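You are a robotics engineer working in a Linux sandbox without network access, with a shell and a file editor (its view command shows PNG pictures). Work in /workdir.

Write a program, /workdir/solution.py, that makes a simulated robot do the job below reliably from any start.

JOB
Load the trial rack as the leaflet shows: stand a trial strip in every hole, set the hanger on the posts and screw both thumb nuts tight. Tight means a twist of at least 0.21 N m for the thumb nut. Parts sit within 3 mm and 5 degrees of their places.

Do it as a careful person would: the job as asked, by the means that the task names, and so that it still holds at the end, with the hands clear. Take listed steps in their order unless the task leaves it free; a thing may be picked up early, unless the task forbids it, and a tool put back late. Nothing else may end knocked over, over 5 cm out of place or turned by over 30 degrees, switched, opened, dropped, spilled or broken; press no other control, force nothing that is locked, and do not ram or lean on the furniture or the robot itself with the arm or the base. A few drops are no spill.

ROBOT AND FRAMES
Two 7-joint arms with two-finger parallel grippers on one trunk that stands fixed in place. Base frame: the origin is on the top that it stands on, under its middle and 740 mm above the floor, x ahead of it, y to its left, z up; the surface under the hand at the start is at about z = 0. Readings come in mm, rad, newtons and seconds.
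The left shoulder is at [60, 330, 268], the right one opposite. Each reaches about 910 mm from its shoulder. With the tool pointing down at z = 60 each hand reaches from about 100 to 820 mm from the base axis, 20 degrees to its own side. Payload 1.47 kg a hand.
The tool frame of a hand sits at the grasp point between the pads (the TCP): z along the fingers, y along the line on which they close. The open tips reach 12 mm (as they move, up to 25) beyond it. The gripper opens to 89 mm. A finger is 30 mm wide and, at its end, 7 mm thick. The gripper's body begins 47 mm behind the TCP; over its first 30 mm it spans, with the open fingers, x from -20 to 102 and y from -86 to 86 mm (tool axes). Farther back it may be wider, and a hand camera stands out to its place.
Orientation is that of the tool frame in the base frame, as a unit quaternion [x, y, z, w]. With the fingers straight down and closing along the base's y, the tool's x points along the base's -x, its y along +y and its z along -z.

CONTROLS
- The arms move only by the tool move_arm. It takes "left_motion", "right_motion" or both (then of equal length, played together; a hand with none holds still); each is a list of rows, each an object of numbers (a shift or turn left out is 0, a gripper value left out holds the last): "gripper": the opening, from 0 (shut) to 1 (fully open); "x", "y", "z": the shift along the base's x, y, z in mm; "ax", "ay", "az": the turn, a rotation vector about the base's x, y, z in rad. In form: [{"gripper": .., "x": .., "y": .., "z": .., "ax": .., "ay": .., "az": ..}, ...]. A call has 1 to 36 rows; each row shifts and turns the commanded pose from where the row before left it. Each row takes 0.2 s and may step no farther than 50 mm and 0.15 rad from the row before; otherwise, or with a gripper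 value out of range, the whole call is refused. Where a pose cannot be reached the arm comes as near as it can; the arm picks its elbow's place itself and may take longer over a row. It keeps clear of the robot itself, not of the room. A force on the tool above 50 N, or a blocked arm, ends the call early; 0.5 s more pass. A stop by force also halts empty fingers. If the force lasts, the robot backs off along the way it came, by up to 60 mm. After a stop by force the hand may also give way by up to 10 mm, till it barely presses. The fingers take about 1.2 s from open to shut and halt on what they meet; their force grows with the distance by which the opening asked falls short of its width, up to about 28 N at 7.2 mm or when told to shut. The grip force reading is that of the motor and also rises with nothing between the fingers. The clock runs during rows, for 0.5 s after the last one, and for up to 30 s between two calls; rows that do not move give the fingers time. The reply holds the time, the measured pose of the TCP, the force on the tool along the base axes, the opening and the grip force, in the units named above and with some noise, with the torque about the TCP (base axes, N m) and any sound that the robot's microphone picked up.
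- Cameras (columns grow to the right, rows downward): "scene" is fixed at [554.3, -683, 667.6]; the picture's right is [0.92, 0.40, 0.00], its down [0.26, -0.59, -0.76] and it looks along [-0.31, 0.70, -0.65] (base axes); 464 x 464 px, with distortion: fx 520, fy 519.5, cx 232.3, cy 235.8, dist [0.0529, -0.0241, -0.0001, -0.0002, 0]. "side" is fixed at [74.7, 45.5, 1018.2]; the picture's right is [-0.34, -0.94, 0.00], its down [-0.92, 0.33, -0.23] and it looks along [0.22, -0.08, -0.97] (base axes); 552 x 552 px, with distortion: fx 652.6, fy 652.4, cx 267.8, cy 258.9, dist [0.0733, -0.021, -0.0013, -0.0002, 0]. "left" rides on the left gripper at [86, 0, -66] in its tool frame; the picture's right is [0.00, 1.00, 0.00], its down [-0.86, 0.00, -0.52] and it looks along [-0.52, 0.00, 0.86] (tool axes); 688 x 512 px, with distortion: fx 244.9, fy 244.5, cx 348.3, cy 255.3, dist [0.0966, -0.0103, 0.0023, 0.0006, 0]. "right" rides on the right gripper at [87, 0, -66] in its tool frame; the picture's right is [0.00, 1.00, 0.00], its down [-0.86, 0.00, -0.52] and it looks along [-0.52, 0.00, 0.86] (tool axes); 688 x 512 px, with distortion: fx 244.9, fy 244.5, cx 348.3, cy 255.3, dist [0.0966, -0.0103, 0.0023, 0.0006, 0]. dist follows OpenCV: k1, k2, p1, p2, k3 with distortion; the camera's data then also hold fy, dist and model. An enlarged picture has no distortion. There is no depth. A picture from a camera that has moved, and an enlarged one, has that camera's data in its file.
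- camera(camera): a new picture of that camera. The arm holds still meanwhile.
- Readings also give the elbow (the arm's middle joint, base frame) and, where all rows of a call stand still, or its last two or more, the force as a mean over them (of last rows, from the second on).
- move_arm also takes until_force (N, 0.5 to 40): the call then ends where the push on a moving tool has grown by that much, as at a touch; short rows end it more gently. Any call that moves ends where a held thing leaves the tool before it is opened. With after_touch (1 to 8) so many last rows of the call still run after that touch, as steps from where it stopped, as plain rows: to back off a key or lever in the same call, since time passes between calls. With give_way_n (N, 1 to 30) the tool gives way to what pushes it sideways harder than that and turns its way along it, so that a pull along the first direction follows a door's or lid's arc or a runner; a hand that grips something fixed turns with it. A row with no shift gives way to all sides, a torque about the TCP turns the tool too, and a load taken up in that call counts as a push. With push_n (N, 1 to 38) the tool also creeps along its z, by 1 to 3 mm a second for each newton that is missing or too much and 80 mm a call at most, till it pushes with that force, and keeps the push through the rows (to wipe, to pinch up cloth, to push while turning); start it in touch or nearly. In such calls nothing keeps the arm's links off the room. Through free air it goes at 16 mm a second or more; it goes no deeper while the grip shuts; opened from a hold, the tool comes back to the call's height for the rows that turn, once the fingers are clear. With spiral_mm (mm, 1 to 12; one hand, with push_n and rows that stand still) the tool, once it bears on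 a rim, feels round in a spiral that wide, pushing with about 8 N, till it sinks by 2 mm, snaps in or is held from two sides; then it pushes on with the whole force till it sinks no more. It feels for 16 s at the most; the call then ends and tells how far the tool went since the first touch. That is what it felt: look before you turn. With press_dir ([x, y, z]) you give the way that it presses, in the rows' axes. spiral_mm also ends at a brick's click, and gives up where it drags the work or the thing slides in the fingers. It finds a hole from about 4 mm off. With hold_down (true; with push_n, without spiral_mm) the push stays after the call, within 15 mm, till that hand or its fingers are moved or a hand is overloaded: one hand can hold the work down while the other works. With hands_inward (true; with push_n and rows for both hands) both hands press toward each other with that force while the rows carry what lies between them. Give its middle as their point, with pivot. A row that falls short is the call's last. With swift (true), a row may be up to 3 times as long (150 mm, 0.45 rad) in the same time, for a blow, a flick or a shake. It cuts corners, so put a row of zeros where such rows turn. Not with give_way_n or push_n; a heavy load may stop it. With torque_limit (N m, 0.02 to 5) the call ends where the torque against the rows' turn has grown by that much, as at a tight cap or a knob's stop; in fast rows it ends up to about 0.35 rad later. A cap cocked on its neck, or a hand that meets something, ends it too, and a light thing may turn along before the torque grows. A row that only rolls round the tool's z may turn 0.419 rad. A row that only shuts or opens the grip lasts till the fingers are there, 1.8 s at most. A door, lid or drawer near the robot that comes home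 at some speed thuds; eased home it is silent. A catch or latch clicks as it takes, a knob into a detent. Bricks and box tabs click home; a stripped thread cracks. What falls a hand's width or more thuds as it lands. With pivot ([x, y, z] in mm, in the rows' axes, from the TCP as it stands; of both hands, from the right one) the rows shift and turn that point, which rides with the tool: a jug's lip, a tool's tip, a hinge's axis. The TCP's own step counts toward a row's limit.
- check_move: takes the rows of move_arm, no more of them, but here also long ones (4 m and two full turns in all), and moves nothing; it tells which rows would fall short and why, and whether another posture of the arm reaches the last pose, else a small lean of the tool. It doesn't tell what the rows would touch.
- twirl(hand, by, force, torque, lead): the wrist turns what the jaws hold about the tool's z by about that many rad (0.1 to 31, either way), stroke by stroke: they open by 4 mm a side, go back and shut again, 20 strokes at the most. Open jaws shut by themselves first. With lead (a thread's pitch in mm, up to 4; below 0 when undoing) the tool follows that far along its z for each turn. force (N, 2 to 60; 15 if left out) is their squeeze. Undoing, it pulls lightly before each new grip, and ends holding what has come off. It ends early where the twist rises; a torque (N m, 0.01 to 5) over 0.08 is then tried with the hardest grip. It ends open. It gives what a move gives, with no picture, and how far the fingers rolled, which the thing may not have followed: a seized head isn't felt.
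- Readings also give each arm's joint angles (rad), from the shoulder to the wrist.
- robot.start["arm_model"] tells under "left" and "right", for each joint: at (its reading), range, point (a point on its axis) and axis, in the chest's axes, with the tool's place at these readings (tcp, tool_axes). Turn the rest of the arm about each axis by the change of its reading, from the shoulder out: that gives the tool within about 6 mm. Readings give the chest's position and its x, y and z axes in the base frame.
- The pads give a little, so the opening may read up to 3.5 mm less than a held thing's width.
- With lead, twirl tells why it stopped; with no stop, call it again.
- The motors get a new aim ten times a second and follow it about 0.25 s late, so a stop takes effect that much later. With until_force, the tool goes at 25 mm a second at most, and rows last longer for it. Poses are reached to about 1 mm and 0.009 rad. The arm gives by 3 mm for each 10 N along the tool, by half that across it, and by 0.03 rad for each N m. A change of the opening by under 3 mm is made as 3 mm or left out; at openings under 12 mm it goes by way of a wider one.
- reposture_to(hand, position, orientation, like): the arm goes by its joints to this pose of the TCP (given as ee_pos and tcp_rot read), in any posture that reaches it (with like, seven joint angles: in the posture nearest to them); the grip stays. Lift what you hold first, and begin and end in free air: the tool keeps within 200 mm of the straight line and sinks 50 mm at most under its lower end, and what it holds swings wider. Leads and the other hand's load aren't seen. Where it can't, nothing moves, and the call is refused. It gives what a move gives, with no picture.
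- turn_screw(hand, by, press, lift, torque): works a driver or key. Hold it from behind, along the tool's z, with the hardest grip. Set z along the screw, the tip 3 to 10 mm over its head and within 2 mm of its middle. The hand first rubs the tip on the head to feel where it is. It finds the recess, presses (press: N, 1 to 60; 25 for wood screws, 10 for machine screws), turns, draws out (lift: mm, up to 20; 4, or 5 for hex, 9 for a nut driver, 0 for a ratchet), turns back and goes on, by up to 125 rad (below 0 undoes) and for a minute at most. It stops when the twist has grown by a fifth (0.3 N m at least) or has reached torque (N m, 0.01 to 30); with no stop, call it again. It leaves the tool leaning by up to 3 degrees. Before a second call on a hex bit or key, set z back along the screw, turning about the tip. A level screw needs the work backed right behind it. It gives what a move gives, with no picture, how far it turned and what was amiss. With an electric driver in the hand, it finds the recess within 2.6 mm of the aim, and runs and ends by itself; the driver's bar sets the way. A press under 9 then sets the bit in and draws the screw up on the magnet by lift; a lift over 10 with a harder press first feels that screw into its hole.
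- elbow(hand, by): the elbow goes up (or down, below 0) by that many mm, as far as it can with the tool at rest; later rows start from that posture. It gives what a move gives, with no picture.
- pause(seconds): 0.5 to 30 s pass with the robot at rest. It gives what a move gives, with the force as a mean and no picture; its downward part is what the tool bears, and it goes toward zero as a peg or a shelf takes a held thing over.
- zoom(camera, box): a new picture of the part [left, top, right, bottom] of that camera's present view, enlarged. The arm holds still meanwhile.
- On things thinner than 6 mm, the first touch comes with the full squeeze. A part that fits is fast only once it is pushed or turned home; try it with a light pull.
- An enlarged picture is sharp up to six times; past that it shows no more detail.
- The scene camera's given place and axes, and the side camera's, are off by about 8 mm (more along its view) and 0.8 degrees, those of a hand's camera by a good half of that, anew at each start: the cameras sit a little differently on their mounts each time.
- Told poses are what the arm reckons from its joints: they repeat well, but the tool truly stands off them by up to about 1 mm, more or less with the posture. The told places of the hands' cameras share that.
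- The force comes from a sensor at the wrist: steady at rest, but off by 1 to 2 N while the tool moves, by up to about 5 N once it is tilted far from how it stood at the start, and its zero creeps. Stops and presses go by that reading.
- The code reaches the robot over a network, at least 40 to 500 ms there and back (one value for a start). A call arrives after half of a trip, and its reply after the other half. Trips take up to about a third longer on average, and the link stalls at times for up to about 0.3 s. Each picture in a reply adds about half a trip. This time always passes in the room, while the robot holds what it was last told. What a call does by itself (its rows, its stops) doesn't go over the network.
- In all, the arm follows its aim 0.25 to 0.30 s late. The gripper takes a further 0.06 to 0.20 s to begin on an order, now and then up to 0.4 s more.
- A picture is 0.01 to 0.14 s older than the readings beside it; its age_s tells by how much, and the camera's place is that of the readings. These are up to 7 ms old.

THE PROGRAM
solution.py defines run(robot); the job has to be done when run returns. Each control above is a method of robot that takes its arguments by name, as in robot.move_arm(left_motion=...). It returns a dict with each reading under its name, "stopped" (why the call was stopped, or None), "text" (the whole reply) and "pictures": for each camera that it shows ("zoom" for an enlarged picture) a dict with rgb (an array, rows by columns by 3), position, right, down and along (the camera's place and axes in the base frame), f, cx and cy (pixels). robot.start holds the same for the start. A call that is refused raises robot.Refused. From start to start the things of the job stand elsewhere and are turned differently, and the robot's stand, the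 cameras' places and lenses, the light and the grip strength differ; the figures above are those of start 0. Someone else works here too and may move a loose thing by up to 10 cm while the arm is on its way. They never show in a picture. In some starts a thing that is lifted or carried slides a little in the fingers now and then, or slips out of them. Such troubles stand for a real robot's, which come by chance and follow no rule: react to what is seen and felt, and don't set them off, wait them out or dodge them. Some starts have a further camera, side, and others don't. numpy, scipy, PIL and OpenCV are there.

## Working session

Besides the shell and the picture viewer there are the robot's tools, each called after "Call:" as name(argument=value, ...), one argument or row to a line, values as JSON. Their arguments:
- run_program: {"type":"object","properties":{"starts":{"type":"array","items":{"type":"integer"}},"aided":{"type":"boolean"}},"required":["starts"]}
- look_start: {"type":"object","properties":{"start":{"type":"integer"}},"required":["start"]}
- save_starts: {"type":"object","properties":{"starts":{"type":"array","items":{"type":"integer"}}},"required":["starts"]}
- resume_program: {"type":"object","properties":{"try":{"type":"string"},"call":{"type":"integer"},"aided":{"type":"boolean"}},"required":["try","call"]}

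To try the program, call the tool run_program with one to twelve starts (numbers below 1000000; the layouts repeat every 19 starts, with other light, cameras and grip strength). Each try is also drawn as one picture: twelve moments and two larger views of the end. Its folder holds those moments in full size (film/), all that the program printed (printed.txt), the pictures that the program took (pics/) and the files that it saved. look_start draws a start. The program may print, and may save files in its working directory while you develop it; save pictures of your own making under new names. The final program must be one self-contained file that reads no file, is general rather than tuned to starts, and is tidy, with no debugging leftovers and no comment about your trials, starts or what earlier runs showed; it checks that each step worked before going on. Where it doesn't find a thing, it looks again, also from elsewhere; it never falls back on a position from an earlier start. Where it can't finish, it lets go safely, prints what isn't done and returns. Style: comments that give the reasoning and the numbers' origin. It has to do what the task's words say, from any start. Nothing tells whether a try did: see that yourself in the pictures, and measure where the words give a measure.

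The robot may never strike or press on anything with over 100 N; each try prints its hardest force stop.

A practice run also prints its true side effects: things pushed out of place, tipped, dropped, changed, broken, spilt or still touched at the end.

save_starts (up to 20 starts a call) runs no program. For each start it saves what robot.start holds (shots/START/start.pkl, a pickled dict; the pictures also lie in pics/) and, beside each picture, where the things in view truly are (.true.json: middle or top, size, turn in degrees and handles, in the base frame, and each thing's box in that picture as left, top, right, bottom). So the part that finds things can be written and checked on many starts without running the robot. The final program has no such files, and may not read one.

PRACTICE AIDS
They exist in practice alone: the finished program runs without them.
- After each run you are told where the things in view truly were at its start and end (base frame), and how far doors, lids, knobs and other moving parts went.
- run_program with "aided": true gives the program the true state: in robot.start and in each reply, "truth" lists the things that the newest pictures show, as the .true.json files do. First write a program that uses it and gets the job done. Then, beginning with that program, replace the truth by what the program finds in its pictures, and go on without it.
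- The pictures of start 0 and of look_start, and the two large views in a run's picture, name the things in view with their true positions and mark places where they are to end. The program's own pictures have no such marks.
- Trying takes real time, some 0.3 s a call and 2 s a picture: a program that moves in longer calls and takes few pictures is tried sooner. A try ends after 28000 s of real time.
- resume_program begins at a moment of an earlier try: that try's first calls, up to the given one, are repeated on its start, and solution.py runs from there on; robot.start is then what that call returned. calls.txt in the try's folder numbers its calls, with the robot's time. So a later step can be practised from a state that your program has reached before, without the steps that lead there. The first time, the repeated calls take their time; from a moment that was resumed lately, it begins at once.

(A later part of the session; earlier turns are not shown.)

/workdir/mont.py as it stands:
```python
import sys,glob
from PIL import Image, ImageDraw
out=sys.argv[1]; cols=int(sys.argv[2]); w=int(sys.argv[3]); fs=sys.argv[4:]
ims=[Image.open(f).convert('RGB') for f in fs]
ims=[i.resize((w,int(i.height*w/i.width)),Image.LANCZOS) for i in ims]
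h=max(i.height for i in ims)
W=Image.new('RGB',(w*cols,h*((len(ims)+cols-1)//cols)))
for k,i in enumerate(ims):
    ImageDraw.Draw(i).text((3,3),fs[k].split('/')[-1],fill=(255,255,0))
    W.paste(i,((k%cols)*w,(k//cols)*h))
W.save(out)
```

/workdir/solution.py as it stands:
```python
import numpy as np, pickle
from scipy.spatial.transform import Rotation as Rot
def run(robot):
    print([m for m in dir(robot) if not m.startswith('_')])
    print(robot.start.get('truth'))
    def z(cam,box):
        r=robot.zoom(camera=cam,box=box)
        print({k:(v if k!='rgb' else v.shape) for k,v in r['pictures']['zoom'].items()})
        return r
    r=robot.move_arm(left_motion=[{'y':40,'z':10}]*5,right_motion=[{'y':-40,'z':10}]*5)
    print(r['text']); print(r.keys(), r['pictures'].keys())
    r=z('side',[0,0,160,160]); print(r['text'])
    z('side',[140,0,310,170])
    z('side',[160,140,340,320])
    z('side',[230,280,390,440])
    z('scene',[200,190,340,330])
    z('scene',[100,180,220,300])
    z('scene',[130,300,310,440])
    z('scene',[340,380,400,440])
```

View /workdir/v/m.png

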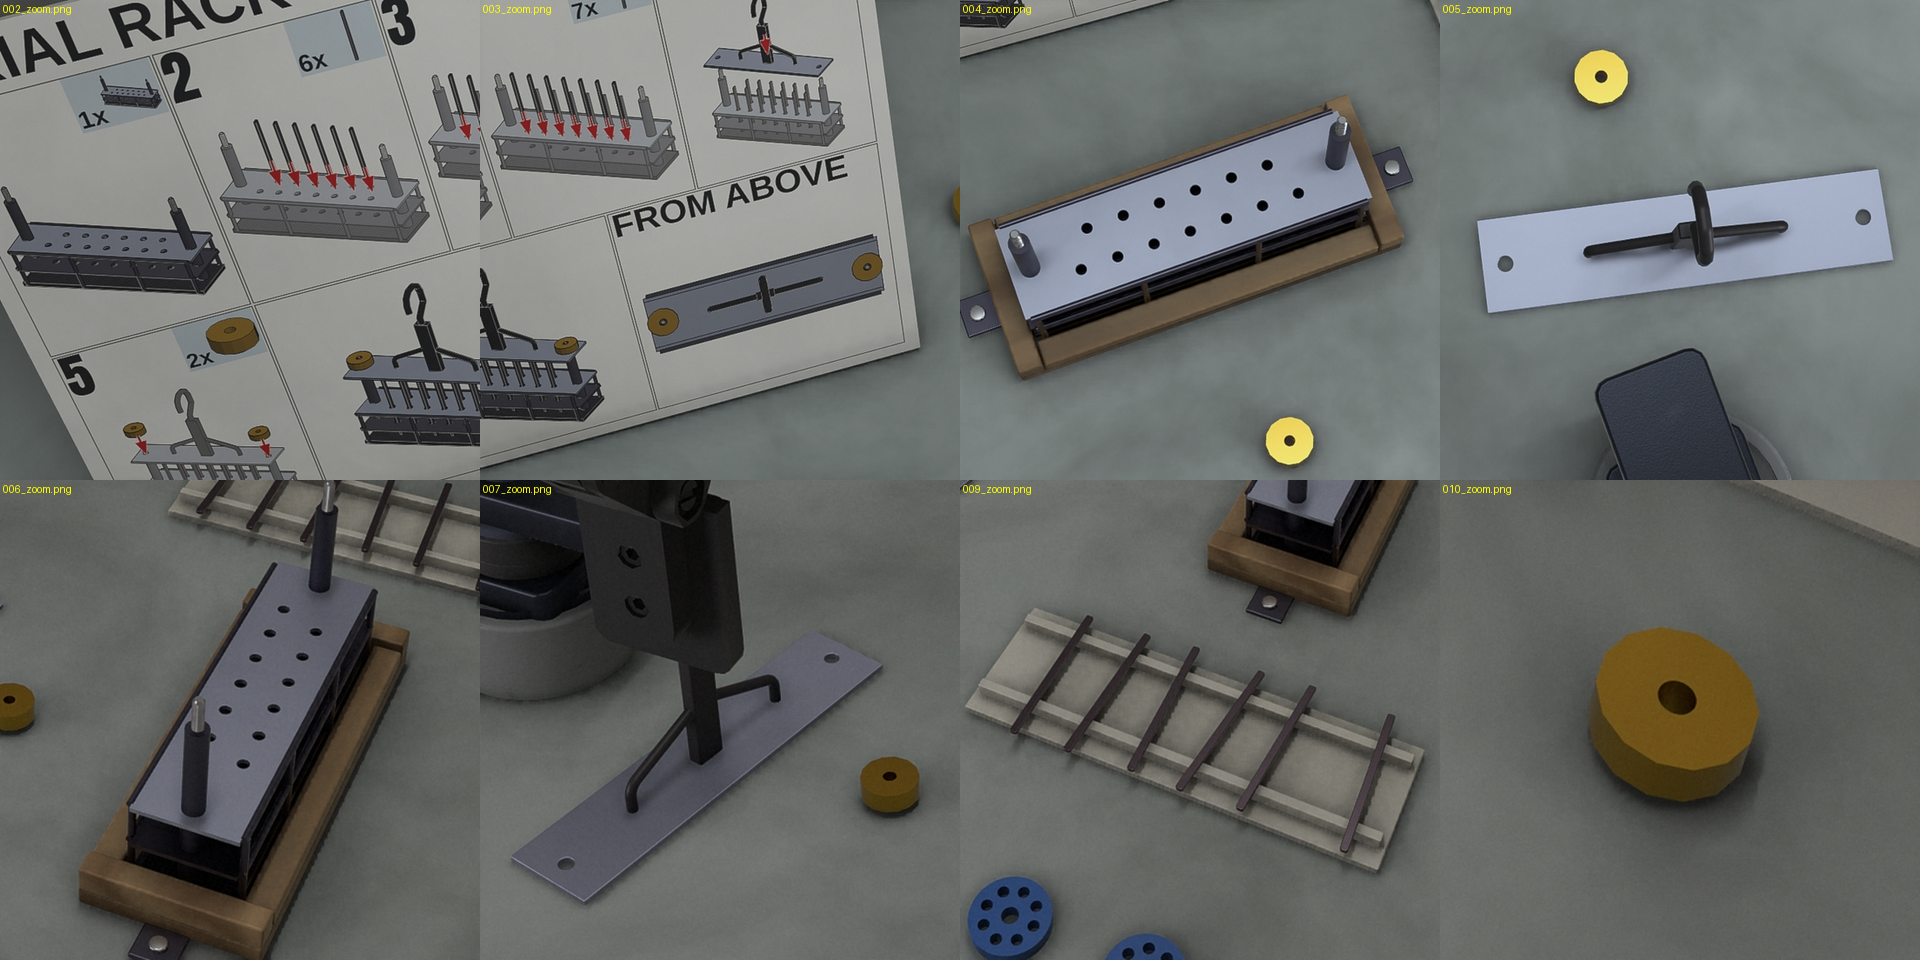

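```bash
cd /workdir && cat > base.py <<'EOF'
import numpy as np, pickle, cv2
from scipy.spatial.transform import Rotation as Rot
DOWN=Rot.from_quat([0,1,0,0])
def ori(az,tilt=0.0):
    """camera side toward azimuth az (deg); tilt>0 lifts the camera side"""
    return Rot.from_euler('z',az-180,degrees=True)*DOWN*Rot.from_euler('y',tilt,degrees=True)
class Bot:
    def __init__(s,robot):
        s.r=robot; s.last=robot.start; s.log=[]
        s.cmd={h:s.pose(h) for h in('left','right')}
    def pose(s,h): return np.array(s.last[h+'_ee_pos'],float),Rot.from_quat(s.last[h+'_tcp_rot'])
    def rows(s,h,p=None,R=None,g=None,step=40,turn=0.14,n=1):
        p0,R0=s.cmd[h]
        p=p0 if p is None else np.array(p,float); R=R0 if R is None else R
        d=p-p0; w=(R*R0.inv()).as_rotvec()
        n=int(max(n,np.ceil(np.linalg.norm(d)/step),np.ceil(np.linalg.norm(w)/turn)))
        row=dict(zip(('x','y','z','ax','ay','az'),map(float,np.r_[d,w]/n)))
        if g is not None: row['gripper']=g
        s.cmd[h]=(p,R)
        return [dict(row) for _ in range(n)]
    def go(s,h,p=None,R=None,g=None,step=40,turn=0.14,n=1,**kw):
        rows=s.rows(h,p,R,g,step,turn,n)
        for i in range(0,len(rows),36):
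            s.last=s.r.move_arm(**{h+'_motion':rows[i:i+36]},**kw)
            if s.last['stopped']: break
        s.say(h)
        if s.last['stopped'] or 'push_n' in kw: s.cmd[h]=(s.pose(h)[0],s.cmd[h][1])
        return s.last
    def say(s,h):
        L=s.last; P,Q=s.pose(h)
        print('%.1f'%L['clock'],h,P,'err',np.round(P-s.cmd[h][0],1),np.round((Q*s.cmd[h][1].inv()).as_rotvec(),3),'F',L[h+'_ft_force'],'T',L[h+'_wrist_torque'],'op',L[h+'_opening'],L[h+'_grip_force'],'q',np.round(L[h+'_joint angles'],2),L['stopped'] or '',{k:v for k,v in L.items() if not k.startswith(('left','right','chest')) and k not in('stopped','text','clock','truth','pictures')} or '')
    def cam(s,c,tag=''):
        r=s.r.camera(camera=c); p=r['pictures'][c]; s.keep(c,p,tag); return p
    def keep(s,c,p,tag):
        s.log.append(dict(p,cam=c,tag=tag,read={k:v for k,v in s.last.items() if k not in('pictures','text','arm_model')}))
    def zoom(s,c,box,tag=''):
        r=s.r.zoom(camera=c,box=[int(round(b)) for b in box]); p=r['pictures']['zoom']; s.keep(c,p,tag); return p
    def campose(s,c):
        p=s.r.start['pictures'].get(c)
        if c not in('left','right'): return p['position'],np.array([p['right'],p['down'],p['along']]),p['f'],p['cx'],p['cy'],p['rgb'].shape
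        P,Q=s.pose(c)
        return P+Q.apply([86.5,0,-66]),Q.apply([[0,1,0],[-.857,0,-.515],[-.515,0,.857]]),245,346,256,(512,688)
    def at(s,c,X,k,tag=''):
        C,M,f,cx,cy,sh=s.campose(c); v=M@(np.array(X,float)-C)
        u,w=cx+f*v[0]/v[2],cy+f*v[1]/v[2]; a,b=sh[1]/k/2,sh[0]/k/2
        u=np.clip(u,a,sh[1]-a); w=np.clip(w,b,sh[0]-b)
        return s.zoom(c,[u-a,w-b,u+a,w+b],tag)
    def save(s): pickle.dump(s.log,open('log.pkl','wb'))
EOF
cat base.py > solution.py; cat >> solution.py <<'EOF'
def run(robot):
    b=Bot(robot)
    try:
        b.go('right',[361,-300,330])
        b.go('left',[400,100,330],ori(270))
        b.go('left',[400,100,330],ori(190))
        b.go('left',[560,0,290],ori(185,0))
        b.cam('left')
        for bx in ([180,130,350,257],[300,130,470,257],[420,130,590,257]): b.zoom('left',bx)
        for X in ([680,40,190],[680,-60,190],[680,-150,190],[590,10,70],[590,-120,70]): b.at('side',X,6)
        # rack from several sides
        for az,p in ((190,[330,-20,200]),(230,[340,-20,190]),(270,[350,-20,200]),(315,[350,-20,190]),(360,[360,-20,200]),(405,[350,-20,190]),(450,[350,-20,200]),(495,[350,-20,190])):
            b.go('left',p,ori(az))
            b.at('left',[350,-20,60],2.0,'rack')
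        b.go('left',[350,100,260],ori(450))
        b.go('left',[350,100,260],ori(360))
        b.go('right',[350,-200,250],ori(90,0))
        b.go('right',[350,-150,230],ori(90,90))
        b.cam('right','grip')
        b.go('left',g=0,n=2)
        b.cam('right','grip')
        b.at('right',[350,100,260],3,'grip')
        b.go('left',[350,100,260],ori(450),g=0.06)
        b.cam('right','grip')
        b.at('right',[350,100,260],3,'grip')
        b.cam('left','own')
    finally: b.save()
EOF
```

```text
(no output)
```

Call:
run_program(
  starts=[0],
  aided=true,
)

```text
start 0: the program ran to its end; ended at 62 s after 41 calls; force stops 0; side effects: none; picture: runs/003_start0/film.png
truly, at the start (base frame, mm): trial strip middle [250.0, 213.0, 14.0], turned -92.0 degrees; trial strip middle [282.0, 211.0, 14.0], turned -90.0 degrees; trial strip middle [316.0, 212.0, 14.0], turned -89.0 degrees; trial strip middle [350.0, 218.0, 14.0], turned -85.0 degrees; trial strip middle [384.0, 217.0, 14.0], turned -87.0 degrees; trial strip middle [423.0, 209.0, 14.0], turned -86.0 degrees; trial strip middle [452.0, 220.0, 14.0], turned -85.0 degrees; trial strip middle [264.0, -260.0, 14.0], turned -90.0 degrees; trial strip middle [299.0, -258.0, 14.0], turned -93.0 degrees; trial strip middle [333.0, -255.0, 14.0], turned -89.0 degrees; trial strip middle [368.0, -255.0, 14.0], turned -97.0 degrees; trial strip middle [401.0, -253.0, 14.0], turned -95.0 degrees; trial strip middle [454.0, -253.0, 14.0], turned -87.0 degrees; rack hanger middle [124.0, -46.0, 66.0], turned 77.0 degrees; thumb nut middle [217.0, -35.0, 7.0], turned 67.0 degrees; thumb nut middle [572.0, -225.0, 7.0], turned -130.0 degrees
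truly, at the end (base frame, mm): trial strip middle [250.0, 213.0, 14.0], turned -92.0 degrees; trial strip middle [282.0, 211.0, 14.0], turned -90.0 degrees; trial strip middle [316.0, 212.0, 14.0], turned -89.0 degrees; trial strip middle [350.0, 218.0, 14.0], turned -85.0 degrees; trial strip middle [384.0, 217.0, 14.0], turned -87.0 degrees; trial strip middle [423.0, 209.0, 14.0], turned -86.0 degrees; trial strip middle [452.0, 220.0, 14.0], turned -85.0 degrees; trial strip middle [264.0, -260.0, 14.0], turned -90.0 degrees; trial strip middle [299.0, -258.0, 14.0], turned -93.0 degrees; trial strip middle [333.0, -255.0, 14.0], turned -89.0 degrees; trial strip middle [368.0, -255.0, 14.0], turned -97.0 degrees; trial strip middle [401.0, -253.0, 14.0], turned -95.0 degrees; trial strip middle [454.0, -253.0, 14.0], turned -87.0 degrees; rack hanger middle [124.0, -46.0, 66.0], turned 77.0 degrees; thumb nut middle [217.0, -35.0, 7.0], turned 67.0 degrees; thumb nut middle [572.0, -225.0, 7.0], turned -130.0 degrees
 88.8 0.0 q [ 0.64  0.44 -0.08  1.27  0.03  1.43 -2.49]  
17.5 left [329.1 -20.4 199.7] err [-0.9 -0.4 -0.3] [0.    0.    0.002] F [0.1, 0.1, 0.3] T [-0.01, 0.03, 0.01] op 88.8 0.1 q [ 0.82 -0.06  0.09  2.19  0.01  1.01 -2.05]  
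20.1 left [339.7 -20.4 190. ] err [-0.3 -0.4  0. ] [-0.002  0.004  0.001] F [-0.3, 0.2, 0.2] T [-0.04, -0.04, -0.01] op 88.8 0.1 q [ 0.79 -0.03  0.11  2.18  0.01  0.98 -1.38]  
22.5 left [349.5 -20.4 200.5] err [-0.5 -0.4  0.5] [-0.003  0.     0.001] F [-0.1, 0.3, 0.1] T [-0.04, -0.02, -0.01] op 88.8 0.1 q [ 0.76 -0.02  0.12  2.15  0.01  1.01 -0.7 ]  
25.2 left [349.2 -21.  189.5] err [-0.8 -1.  -0.5] [0.001 0.002 0.001] F [-0.3, 0.0, 0.1] T [0.0, -0.03, -0.02] op 88.8 0.1 q [ 0.75 -0.    0.13  2.16  0.    0.99  0.09]  
28.0 left [359.5 -20.4 199.8] err [-0.5 -0.4 -0.2] [-0.004  0.002 -0.002] F [-0.1, 0.2, -0.2] T [-0.03, -0.02, -0.01] op 88.8 0.1 q [0.73 0.   0.14 2.12 0.   1.01 0.86]  
31.5 left [349. -21. 190.] err [-1. -1.  0.] [0.001 0.003 0.   ] F [-0.4, 0.2, 0.1] T [-0.04, -0.05, -0.01] op 88.8 0.0 q [ 0.72 -0.01  0.16  2.16  0.    0.99  1.66]  
35.1 left [349.4 -20.7 199.2] err [-0.6 -0.7 -0.8] [-0.003  0.     0.003] F [-0.3, 0.2, 0.2] T [-0.04, -0.05, 0.0] op 88.8 0.1 q [ 0.71 -0.02  0.17  2.15  0.    1.01  2.45]  
39.6 left [349.2 -20.6 189.7] err [-0.8 -0.6 -0.3] [ 0.004 -0.002 -0.   ] F [-0.3, 0.4, 0.1] T [-0.05, -0.05, -0.01] op 88.8 0.0 q [-0.84 -0.89  1.41  2.09  0.9   1.37  2.57]  
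42.4 left [348.5  99.5 259.1] err [-1.5 -0.5 -0.9] [-0.003  0.    -0.001] F [-0.6, 0.2, 0.3] T [-0.03, -0.08, -0.02] op 88.8 0.0 q [-0.57 -0.75  0.97  2.27  0.61  1.4   1.7 ]  
45.7 left [348.9  99.1 259.8] err [-1.1 -0.9 -0.2] [ 0.     0.002 -0.004] F [-0.5, 0.2, 0.1] T [-0.03, -0.07, 0.0] op 88.8 0.1 q [-0.22 -0.51  0.75  2.29  0.36  1.26  0.35]  
49.1 right [ 349.8 -200.7  249.1] err [-0.2 -0.7 -0.9] [-0.004  0.001 -0.003] F [-0.1, -0.2, -0.1] T [0.02, -0.03, 0.01] op 88.8 0.0 q [ 0.54 -0.54 -0.1   2.48 -0.06  1.21 -1.09]  
52.4 right [ 350.6 -149.8  229.2] err [ 0.6  0.2 -0.8] [ 0.  0. -0.] F [0.2, 0.4, -0.4] T [0.09, -0.11, 0.03] op 88.8 0.0 q [ 1.24 -0.87 -1.49  2.78  0.89  0.95 -2.37]  
55.5 left [348.9  99.3 259.6] err [-1.1 -0.7 -0.4] [0.    0.002 0.   ] F [-0.4, 0.3, 0.2] T [-0.04, -0.05, -0.01] op 0.0 21.3 q [-0.22 -0.51  0.75  2.29  0.36  1.26  0.35]  
60.0 left [349.   99.1 259.6] err [-1.  -0.9 -0.4] [-0.001 -0.001  0.006] F [-0.5, -0.1, -0.1] T [0.01, -0.08, -0.02] op 6.0 0.1 q [-0.58 -0.76  0.97  2.26  0.61  1.4   1.7 ]
```

```bash
cd /workdir && ls runs/003_start0 runs/003_start0/pics | grep -v json | tr '\n' ' '; f=($(ls runs/003_start0/pics/*.png | grep -v 000_)); python3 mont.py v/m.png 3 560 ${f[@]:0:9};  python3 mont.py v/m2.png 3 600 ${f[@]:9:2} ${f[@]:17:6}
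```

```text
runs/003_start0: calls.txt film film.png log.pkl pics printed.txt solution.py  runs/003_start0/pics: 000_left.png 000_right.png 000_scene.png 000_side.png 006_left.png 008_zoom.png 009_zoom.png 010_zoom.png 011_zoom.png 012_zoom.png 013_zoom.png 014_zoom.png 015_zoom.png 018_zoom.png 020_zoom.png 022_zoom.png 025_zoom.png 028_zoom.png 030_zoom.png 033_zoom.png 035_zoom.png 042_right.png 045_right.png 046_zoom.png 048_right.png 049_zoom.png 051_left.png 
```

View /workdir/v/m.png

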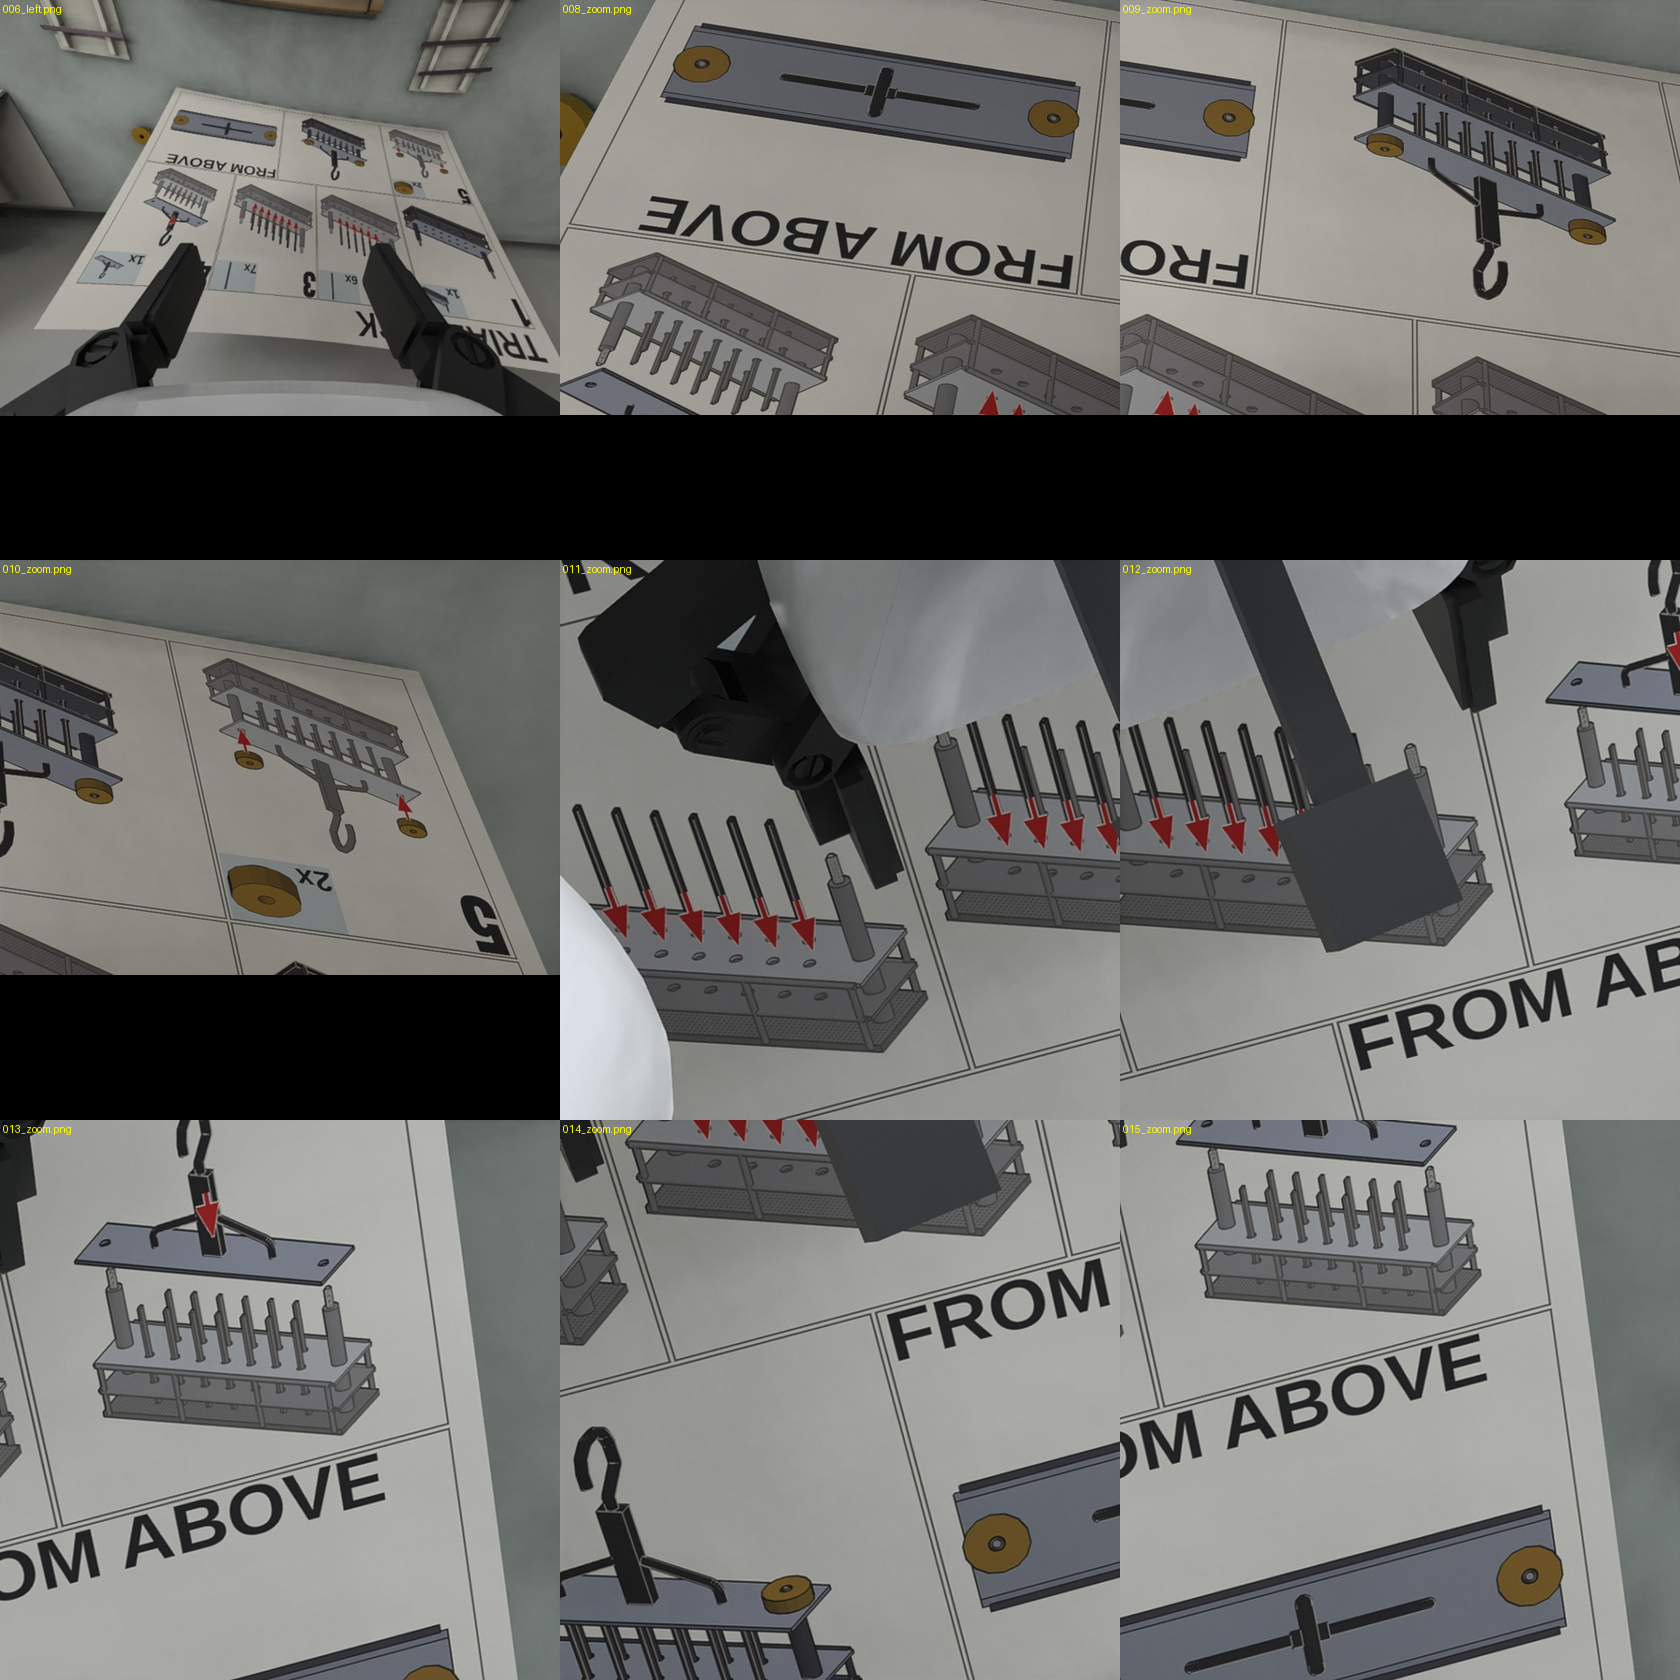

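View /workdir/v/m2.png

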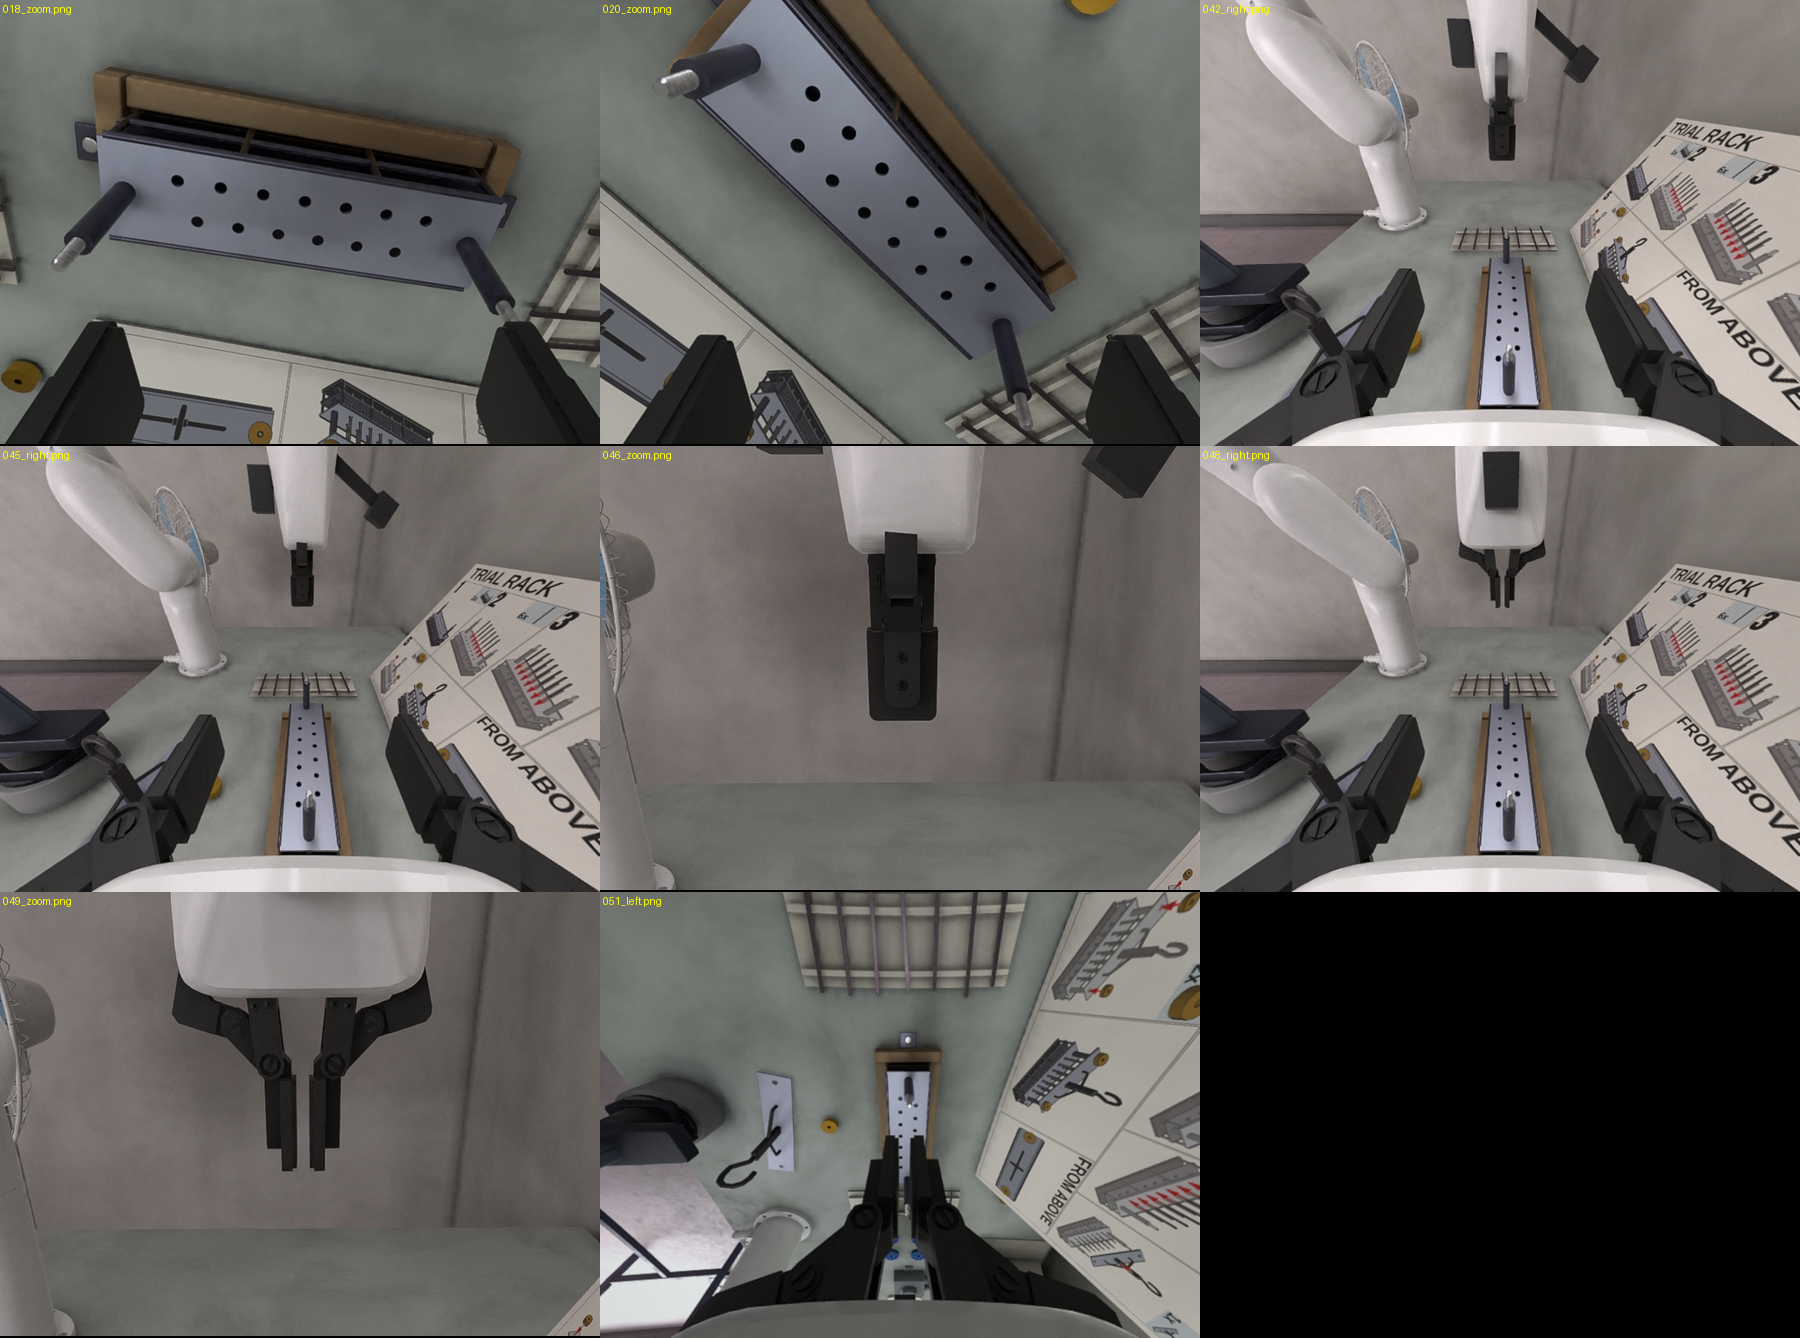

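```bash
cd /workdir && cat > geo.py <<'EOF'
import numpy as np, pickle, cv2
from scipy.spatial.transform import Rotation as Rot
from scipy.optimize import least_squares
np.set_printoptions(precision=2,suppress=True,linewidth=170)
def axes(p):
    M=np.array([p['right'],p['down'],p['along']]); U,_,V=np.linalg.svd(M); return U@V
def corr(p,c=np.zeros(6)):
    M=axes(p); return p['position']+M.T@c[:3], Rot.from_rotvec(c[3:6]).as_matrix().T@M
def proj(p,X,c=np.zeros(6)):
    C,M=corr(p,c); v=(np.atleast_2d(X)-C)@M.T; x=v[:,:2]/v[:,2:]
    if 'dist' in p:
        k1,k2,p1,p2,_=p['dist']; a,b=x.T; r=a*a+b*b; s=1+k1*r+k2*r*r
        x=np.c_[a*s+2*p1*a*b+p2*(r+2*a*a),b*s+p1*(r+2*b*b)+2*p2*a*b]
    return x*[p['f'],p.get('fy',p['f'])]+[p['cx'],p['cy']]
def ray(p,uv,c=np.zeros(6)):
    C,M=corr(p,c); uv=np.atleast_2d(np.array(uv,float))
    K=np.array([[p['f'],0,p['cx']],[0,p.get('fy',p['f']),p['cy']],[0,0,1]])
    x=cv2.undistortPoints(uv[:,None],K,p.get('dist'))[:,0]
    return C,np.c_[x,np.ones(len(x))]@M
def plane(p,uv,z,c=np.zeros(6),ax=2):
    C,d=ray(p,uv,c); return C+d*((z-C[ax])/d[:,ax])[:,None]
def tri(obs):
    A=np.zeros((3,3));b=np.zeros(3)
    for p,uv,c in obs:
        C,d=ray(p,uv,c); d=d[0]/np.linalg.norm(d); N=np.eye(3)-np.outer(d,d); A+=N;b+=N@C
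    return np.linalg.solve(A,b)
def ortho(p,O,U,V,nu,nv,res,c=np.zeros(6)):
    a,b=np.meshgrid(np.arange(nu)*res,np.arange(nv)*res)
    X=np.array(O)+a[...,None]*np.array(U)+b[...,None]*np.array(V)
    uv=proj(p,X.reshape(-1,3),c).reshape(nv,nu,2).astype(np.float32)
    return cv2.remap(p['rgb'],uv,None,cv2.INTER_LINEAR)
EOF
cat > a1.py <<'EOF'
from geo import *
L=pickle.load(open('runs/003_start0/log.pkl','rb'))
V=[p for p in L if p['tag']=='rack']
def blobs(p):
    g=cv2.GaussianBlur(p['rgb'].astype(np.float32).mean(2),(0,0),0.8)
    bg=cv2.morphologyEx(g,cv2.MORPH_CLOSE,cv2.getStructuringElement(cv2.MORPH_ELLIPSE,(29,29)))
    n,l,st,ce=cv2.connectedComponentsWithStats((g<0.55*bg).astype(np.uint8))
    return np.array([ce[i] for i in range(1,n) if 40<st[i,4]<400 and st[i,4]>0.65*st[i,2]*st[i,3] and 0.6<st[i,2]/st[i,3]<1.7])
B=[blobs(p) for p in V]
for z in (50,55,60,65):
    print(z,[plane(p,b,z).mean(0)[:2] for p,b in zip(V,B) if len(b)==13])
print([len(b) for b in B])
H=plane(V[0],B[0],58); H=H[np.lexsort((H[:,1],H[:,0]>H[:,0].mean()))]; print(H)
O=[]
for p,b in zip(V,B):
    P=plane(p,b,58); m=P[np.abs(P[:,0]-H[:,0].mean())<22]
    best=min((np.linalg.norm((P+s)[None]-H[:,None],axis=2).min(1).clip(0,5).sum(),tuple(s)) for s in H[3]-P)
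    D=np.linalg.norm((P+np.array(best[1]))[None]-H[:,None],axis=2)
    O.append([(i,b[D[i].argmin()]) for i in range(len(H)) if D[i].min()<4])
def res(x,w=0.3):
    c=x[:6];X=x[6:6+39].reshape(-1,3); e=x[45:].reshape(-1,6)
    return np.concatenate([((proj(p,X[[i for i,_ in o]],c+ee)-np.array([u for _,u in o]))/0.2).ravel() for p,o,ee in zip(V,O,e)]+[(e/[w,w,w,w/300,w/300,w/300]).ravel()])
for w in (0.001,0.3):
    r=least_squares(res,np.r_[np.zeros(6),H.ravel(),np.zeros(48)],args=(w,),x_scale='jac')
    print(r.x[:3],np.degrees(r.x[3:6]),np.sqrt(np.mean(r.fun**2))*.2,[len(o) for o in O]); X=r.x[6:45].reshape(-1,3); print(X.T,X.mean(0))
    print(r.x[45:].reshape(-1,6)*[1,1,1,57,57,57])
np.save('c0left.npy',r.x[:6])
EOF
python3 a1.py
```

```text
50 [array([354.3, -18.9])]
55 [array([352.6, -20.5])]
60 [array([350.9, -22.1])]
65 [array([349.2 , -23.71])]
[14, 13, 15, 14, 15, 15, 14, 14]
[[340.38 -86.23  58.  ]
 [340.44 -64.04  58.  ]
 [340.5  -41.8   58.  ]
 [340.5  -19.66  58.  ]
 [340.5    2.54  58.  ]
 [340.48  24.74  58.  ]
 [340.58  46.91  58.  ]
 [330.88 140.41  58.  ]
 [362.63 -75.1   58.  ]
 [362.71 -52.93  58.  ]
 [362.77 -30.71  58.  ]
 [362.78  -8.58  58.  ]
 [362.77  13.66  58.  ]
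 [362.75  35.8   58.  ]]Traceback (most recent call last):
  File "/workdir/a1.py", line 24, in <module>
    r=least_squares(res,np.r_[np.zeros(6),H.ravel(),np.zeros(48)],args=(w,),x_scale='jac')
    return func(*args, **kwargs)
    vector_fun = VectorFunction(
        fun_wrapped,
    ...<6 lines>...
        workers=workers
    )
    self._update_fun()
    ~~~~~~~~~~~~~~~~^^
    self.f = self.fun_wrapped(xp_copy(self.x))
             ~~~~~~~~~~~~~~~~^^^^^^^^^^^^^^^^^
    return np.atleast_1d(self.fun(x))
                         ~~~~~~~~^^^
    return self.f(x, *self.args, **self.kwargs)
           ~~~~~~^^^^^^^^^^^^^^^^^^^^^^^^^^^^^^
  File "/workdir/a1.py", line 21, in res
    c=x[:6];X=x[6:6+39].reshape(-1,3); e=x[45:].reshape(-1,6)
                                         ~~~~~~~~~~~~~~^^^^^^
ValueError: cannot reshape array of size 51 into shape (6)
```

```bash
cd /workdir && sed -i 's/H=plane(V\[0\],B\[0\],58);/H=plane(V[1],B[1],58);/; s/; print(H)$//' a1.py && python3 a1.py | tail -28
```

```text
55 [array([352.6, -20.5])]
60 [array([350.9, -22.1])]
65 [array([349.2 , -23.71])]
[14, 13, 15, 14, 15, 15, 14, 14]
[  0.17  18.77 -21.64] [ 0.33 -0.05 -0.29] 0.38503386890241137 [13, 13, 13, 13, 13, 13, 13, 13]
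[[343.57 343.5  343.44 343.37 343.31 343.22 343.18 365.57 365.5  365.43 365.36 365.3  365.25]
 [-85.19 -63.17 -41.16 -19.19   2.78  24.81  46.84 -74.1  -52.11 -30.13  -8.15  13.83  35.89]
 [ 87.39  87.42  87.43  87.42  87.32  87.16  87.06  87.42  87.37  87.37  87.31  87.22  87.12]] [353.54 -19.16  87.31]
[[ 0. -0. -0.  0.  0.  0.]
 [ 0. -0. -0.  0.  0.  0.]
 [-0. -0. -0.  0. -0. -0.]
 [ 0. -0. -0.  0.  0.  0.]
 [-0.  0.  0. -0. -0. -0.]
 [-0. -0. -0.  0. -0. -0.]
 [-0. -0. -0.  0. -0. -0.]
 [ 0.  0.  0. -0.  0.  0.]]
[ 0.02 -2.3   8.96] [-0.06 -0.03 -0.15] 0.06447216779378352 [13, 13, 13, 13, 13, 13, 13, 13]
[[343.37 343.36 343.36 343.34 343.33 343.3  343.31 365.63 365.62 365.61 365.59 365.57 365.57]
 [-85.95 -63.71 -41.45 -19.24   2.98  25.25  47.47 -74.8  -52.57 -30.34  -8.12  14.11  36.38]
 [ 48.99  48.97  48.96  48.95  48.9   48.8   48.8   49.02  48.93  48.92  48.88  48.85  48.82]] [353.61 -19.23  48.91]
[[ 0.05 -0.05 -0.11  0.02  0.01  0.02]
 [ 0.08 -0.   -0.16 -0.   -0.    0.02]
 [-0.07  0.01  0.03 -0.01  0.   -0.03]
 [ 0.01 -0.11  0.05  0.02  0.    0.02]
 [-0.06 -0.03  0.09  0.01 -0.02  0.02]
 [-0.02 -0.05  0.11  0.   -0.    0.01]
 [-0.09 -0.21  0.26  0.04  0.   -0.02]
 [ 0.1   0.44 -0.27 -0.07  0.01 -0.02]]
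```

```bash
cd /workdir && cat base.py > solution.py; cat >> solution.py <<'EOF'
def view(X,az,tilt,d,back=0):
    R=ori(az,tilt); return np.array(X,float)-R.apply(np.array([86.5,0,-66])+d*np.array([-.35,0,.937])),R
def run(robot):
    b=Bot(robot)
    try:
        C=[353.6,-19.3,56]
        b.go('right',[300,-330,300],ori(90))
        for az,t in ((270,0),(270,40),(270,-20),(200,20),(360,20),(450,0),(450,-25)):
            b.go('left',*view(C,az,t,230))
            b.at('left',C,2.0,'rack')
        b.go('left',*view([350,215,14],450,0,230)); b.at('left',[350,215,14],2,'tray')
        b.go('left',*view([350,215,14],450,0,150)); b.at('left',[350,175,14],6,'end')
        b.go('left',*view([350,215,14],360,0,200)); b.at('left',[350,215,14],1.5,'tray')
        b.go('left',*view([350,215,14],270,0,230)); b.at('left',[350,215,14],2,'tray')
        b.go('left',[250,100,100],ori(270),g=0)
        b.go('left',[250,100,35])
        b.go('left',[250,100,15],step=1,until_force=3)
        b.go('left',[250,100,170])
        b.go('left',[354,-19,170])
        b.go('left',[354,-19,95])
        b.go('left',[354,-19,65],step=1,until_force=3)
        b.go('left',[354,-19,200])
        b.go('left',[200,20,220],ori(300)); b.at('left',[124,-46,40],1.8,'hanger')
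        b.go('left',[200,-40,220],ori(350)); b.at('left',[124,-46,40],1.8,'hanger');b.at('left',[217,-35,10],6,'nut')
        b.go('left',[170,60,220],ori(430)); b.at('left',[124,-46,60],1.8,'hanger')
        b.go('left',[300,330,300],ori(360))
        for az,t in ((270,0),(270,40),(270,-20),(200,20),(360,20),(450,0),(450,-25)):
            b.go('right',*view(C,-az,t,230))
            b.at('right',C,2.0,'rack')
        b.go('right',*view([350,-255,14],-450,0,230)); b.at('right',[350,-255,14],2,'tray')
        b.go('right',*view([350,-255,14],-360,0,200)); b.at('right',[350,-255,14],1.5,'tray')
        b.go('right',*view([350,-255,14],-270,0,230)); b.at('right',[350,-255,14],2,'tray')
        p,R=b.cmd['right']
        for X in ([215,-358,32],[170,-359,32],[150,-330,32]):
          for t in (0,20,40):
            r=robot.check_move(right_motion=b.rows('right',X,ori(90,t),g=0.25,step=100,turn=1)); b.cmd['right']=(p,R)
            print(X,t,r['text'][:600],[k for k in r])
    finally: b.save()
EOF
```

```text
(no output)
```

Call:
run_program(
  starts=[0],
  aided=true,
)

```text
start 0: the program ran to its end; ended at 110 s after 68 calls; force stops 0; side effects: none; picture: runs/004_start0/film.png
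truly, at the start (base frame, mm): trial strip middle [250.0, 213.0, 14.0], turned -92.0 degrees; trial strip middle [282.0, 211.0, 14.0], turned -90.0 degrees; trial strip middle [316.0, 212.0, 14.0], turned -89.0 degrees; trial strip middle [350.0, 218.0, 14.0], turned -85.0 degrees; trial strip middle [384.0, 217.0, 14.0], turned -87.0 degrees; trial strip middle [423.0, 209.0, 14.0], turned -86.0 degrees; trial strip middle [452.0, 220.0, 14.0], turned -85.0 degrees; trial strip middle [264.0, -260.0, 14.0], turned -90.0 degrees; trial strip middle [299.0, -258.0, 14.0], turned -93.0 degrees; trial strip middle [333.0, -255.0, 14.0], turned -89.0 degrees; trial strip middle [368.0, -255.0, 14.0], turned -97.0 degrees; trial strip middle [401.0, -253.0, 14.0], turned -95.0 degrees; trial strip middle [454.0, -253.0, 14.0], turned -87.0 degrees; rack hanger middle [124.0, -46.0, 66.0], turned 77.0 degrees; thumb nut middle [217.0, -35.0, 7.0], turned 67.0 degrees; thumb nut middle [572.0, -225.0, 7.0], turned -130.0 degrees
truly, at the end (base frame, mm): trial strip middle [250.0, 213.0, 14.0], turned -92.0 degrees; trial strip middle [282.0, 211.0, 14.0], turned -90.0 degrees; trial strip middle [316.0, 212.0, 14.0], turned -89.0 degrees; trial strip middle [350.0, 218.0, 14.0], turned -85.0 degrees; trial strip middle [384.0, 217.0, 14.0], turned -87.0 degrees; trial strip middle [423.0, 209.0, 14.0], turned -86.0 degrees; trial strip middle [452.0, 220.0, 14.0], turned -85.0 degrees; trial strip middle [264.0, -260.0, 14.0], turned -90.0 degrees; trial strip middle [299.0, -258.0, 14.0], turned -93.0 degrees; trial strip middle [333.0, -255.0, 14.0], turned -89.0 degrees; trial strip middle [368.0, -255.0, 14.0], turned -97.0 degrees; trial strip middle [401.0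, -253.0, 14.0], turned -95.0 degrees; trial strip middle [454.0, -253.0, 14.0], turned -87.0 degrees; rack hanger middle [124.0, -46.0, 66.0], turned 77.0 degrees; thumb nut middle [217.0, -35.0, 7.0], turned 67.0 degrees; thumb nut middle [572.0, -225.0, 7.0], turned -130.0 degrees
0] op 88.8 0.1 q [-0.58 -0.72  0.81  2.68  0.58  1.09  1.36]  
101.7 right [ 332.7 -253.1  135. ] err [-0.8  1.9 -0.4] [-0.002  0.004  0.004] F [0.1, -0.2, 0.1] T [0.02, 0.03, 0.01] op 88.8 0.0 q [-0.23 -0.59  0.52  2.8   0.36  0.91 -0.01]  
105.6 right [ 349.4 -259.7  162.6] err [-0.6  1.3 -0.9] [ 0.001 -0.004  0.003] F [0.2, 0.0, -0.1] T [0.01, 0.04, 0.0] op 88.8 0.0 q [ 0.06 -0.53  0.18  2.72  0.11  0.94 -1.43]  
[215, -358, 32] 0 right hand would fall short: row 3 (row 3: joint 2, 4 at its end (1 is at the shoulder); short by 25.0 mm and 0.0 rad; no clear posture reaches the last pose from here; it does with the tool turned by [0.0, 0.262, 0.0] rad about the base axes) ['stopped', 'text', 'right hand would fall short', 'truth', 'pictures']
[215, -358, 32] 20 every row is in reach ['stopped', 'text', 'every row is in reach', 'truth', 'pictures']
[215, -358, 32] 40 every row is in reach ['stopped', 'text', 'every row is in reach', 'truth', 'pictures']
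[170, -359, 32] 0 right hand would fall short: row 3 (row 3: joint 2, 4 at its end (1 is at the shoulder); short by 70.0 mm and 0.0 rad; no clear posture reaches the last pose from here) ['stopped', 'text', 'right hand would fall short', 'truth', 'pictures']
[170, -359, 32] 20 right hand would fall short: row 3 (row 3: the arm would meet the robot's body; short by 67.0 mm and 0.087 rad; no clear posture reaches the last pose from here) ['stopped', 'text', 'right hand would fall short', 'truth', 'pictures']
[170, -359, 32] 40 right hand would fall short: row 3 (row 3: the arm would meet the robot's body; short by 58.0 mm and 0.175 rad; no clear posture reaches the last pose from here) ['stopped', 'text', 'right hand would fall short', 'truth', 'pictures']
[150, -330, 32] 0 right hand would fall short: row 3 (row 3: joint 2, 4 at its end (1 is at the shoulder); short by 83.0 mm and 0.0 rad; no clear posture reaches the last pose from here) ['stopped', 'text', 'right hand would fall short', 'truth', 'pictures']
[150, -330, 32] 20 right hand would fall short: row 2, 3 (row 2: the arm would meet the robot's body; short by 4.0 mm and 0.0 rad; no clear posture reaches the last pose from here) ['stopped', 'text', 'right hand would fall short', 'truth', 'pictures']
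[150, -330, 32] 40 right hand would fall short: row 2, 3 (row 2: the arm would meet the robot's body; short by 5.0 mm and 0.017 rad; no clear posture reaches the last pose from here) ['stopped', 'text', 'right hand would fall short', 'truth', 'pictures']
```

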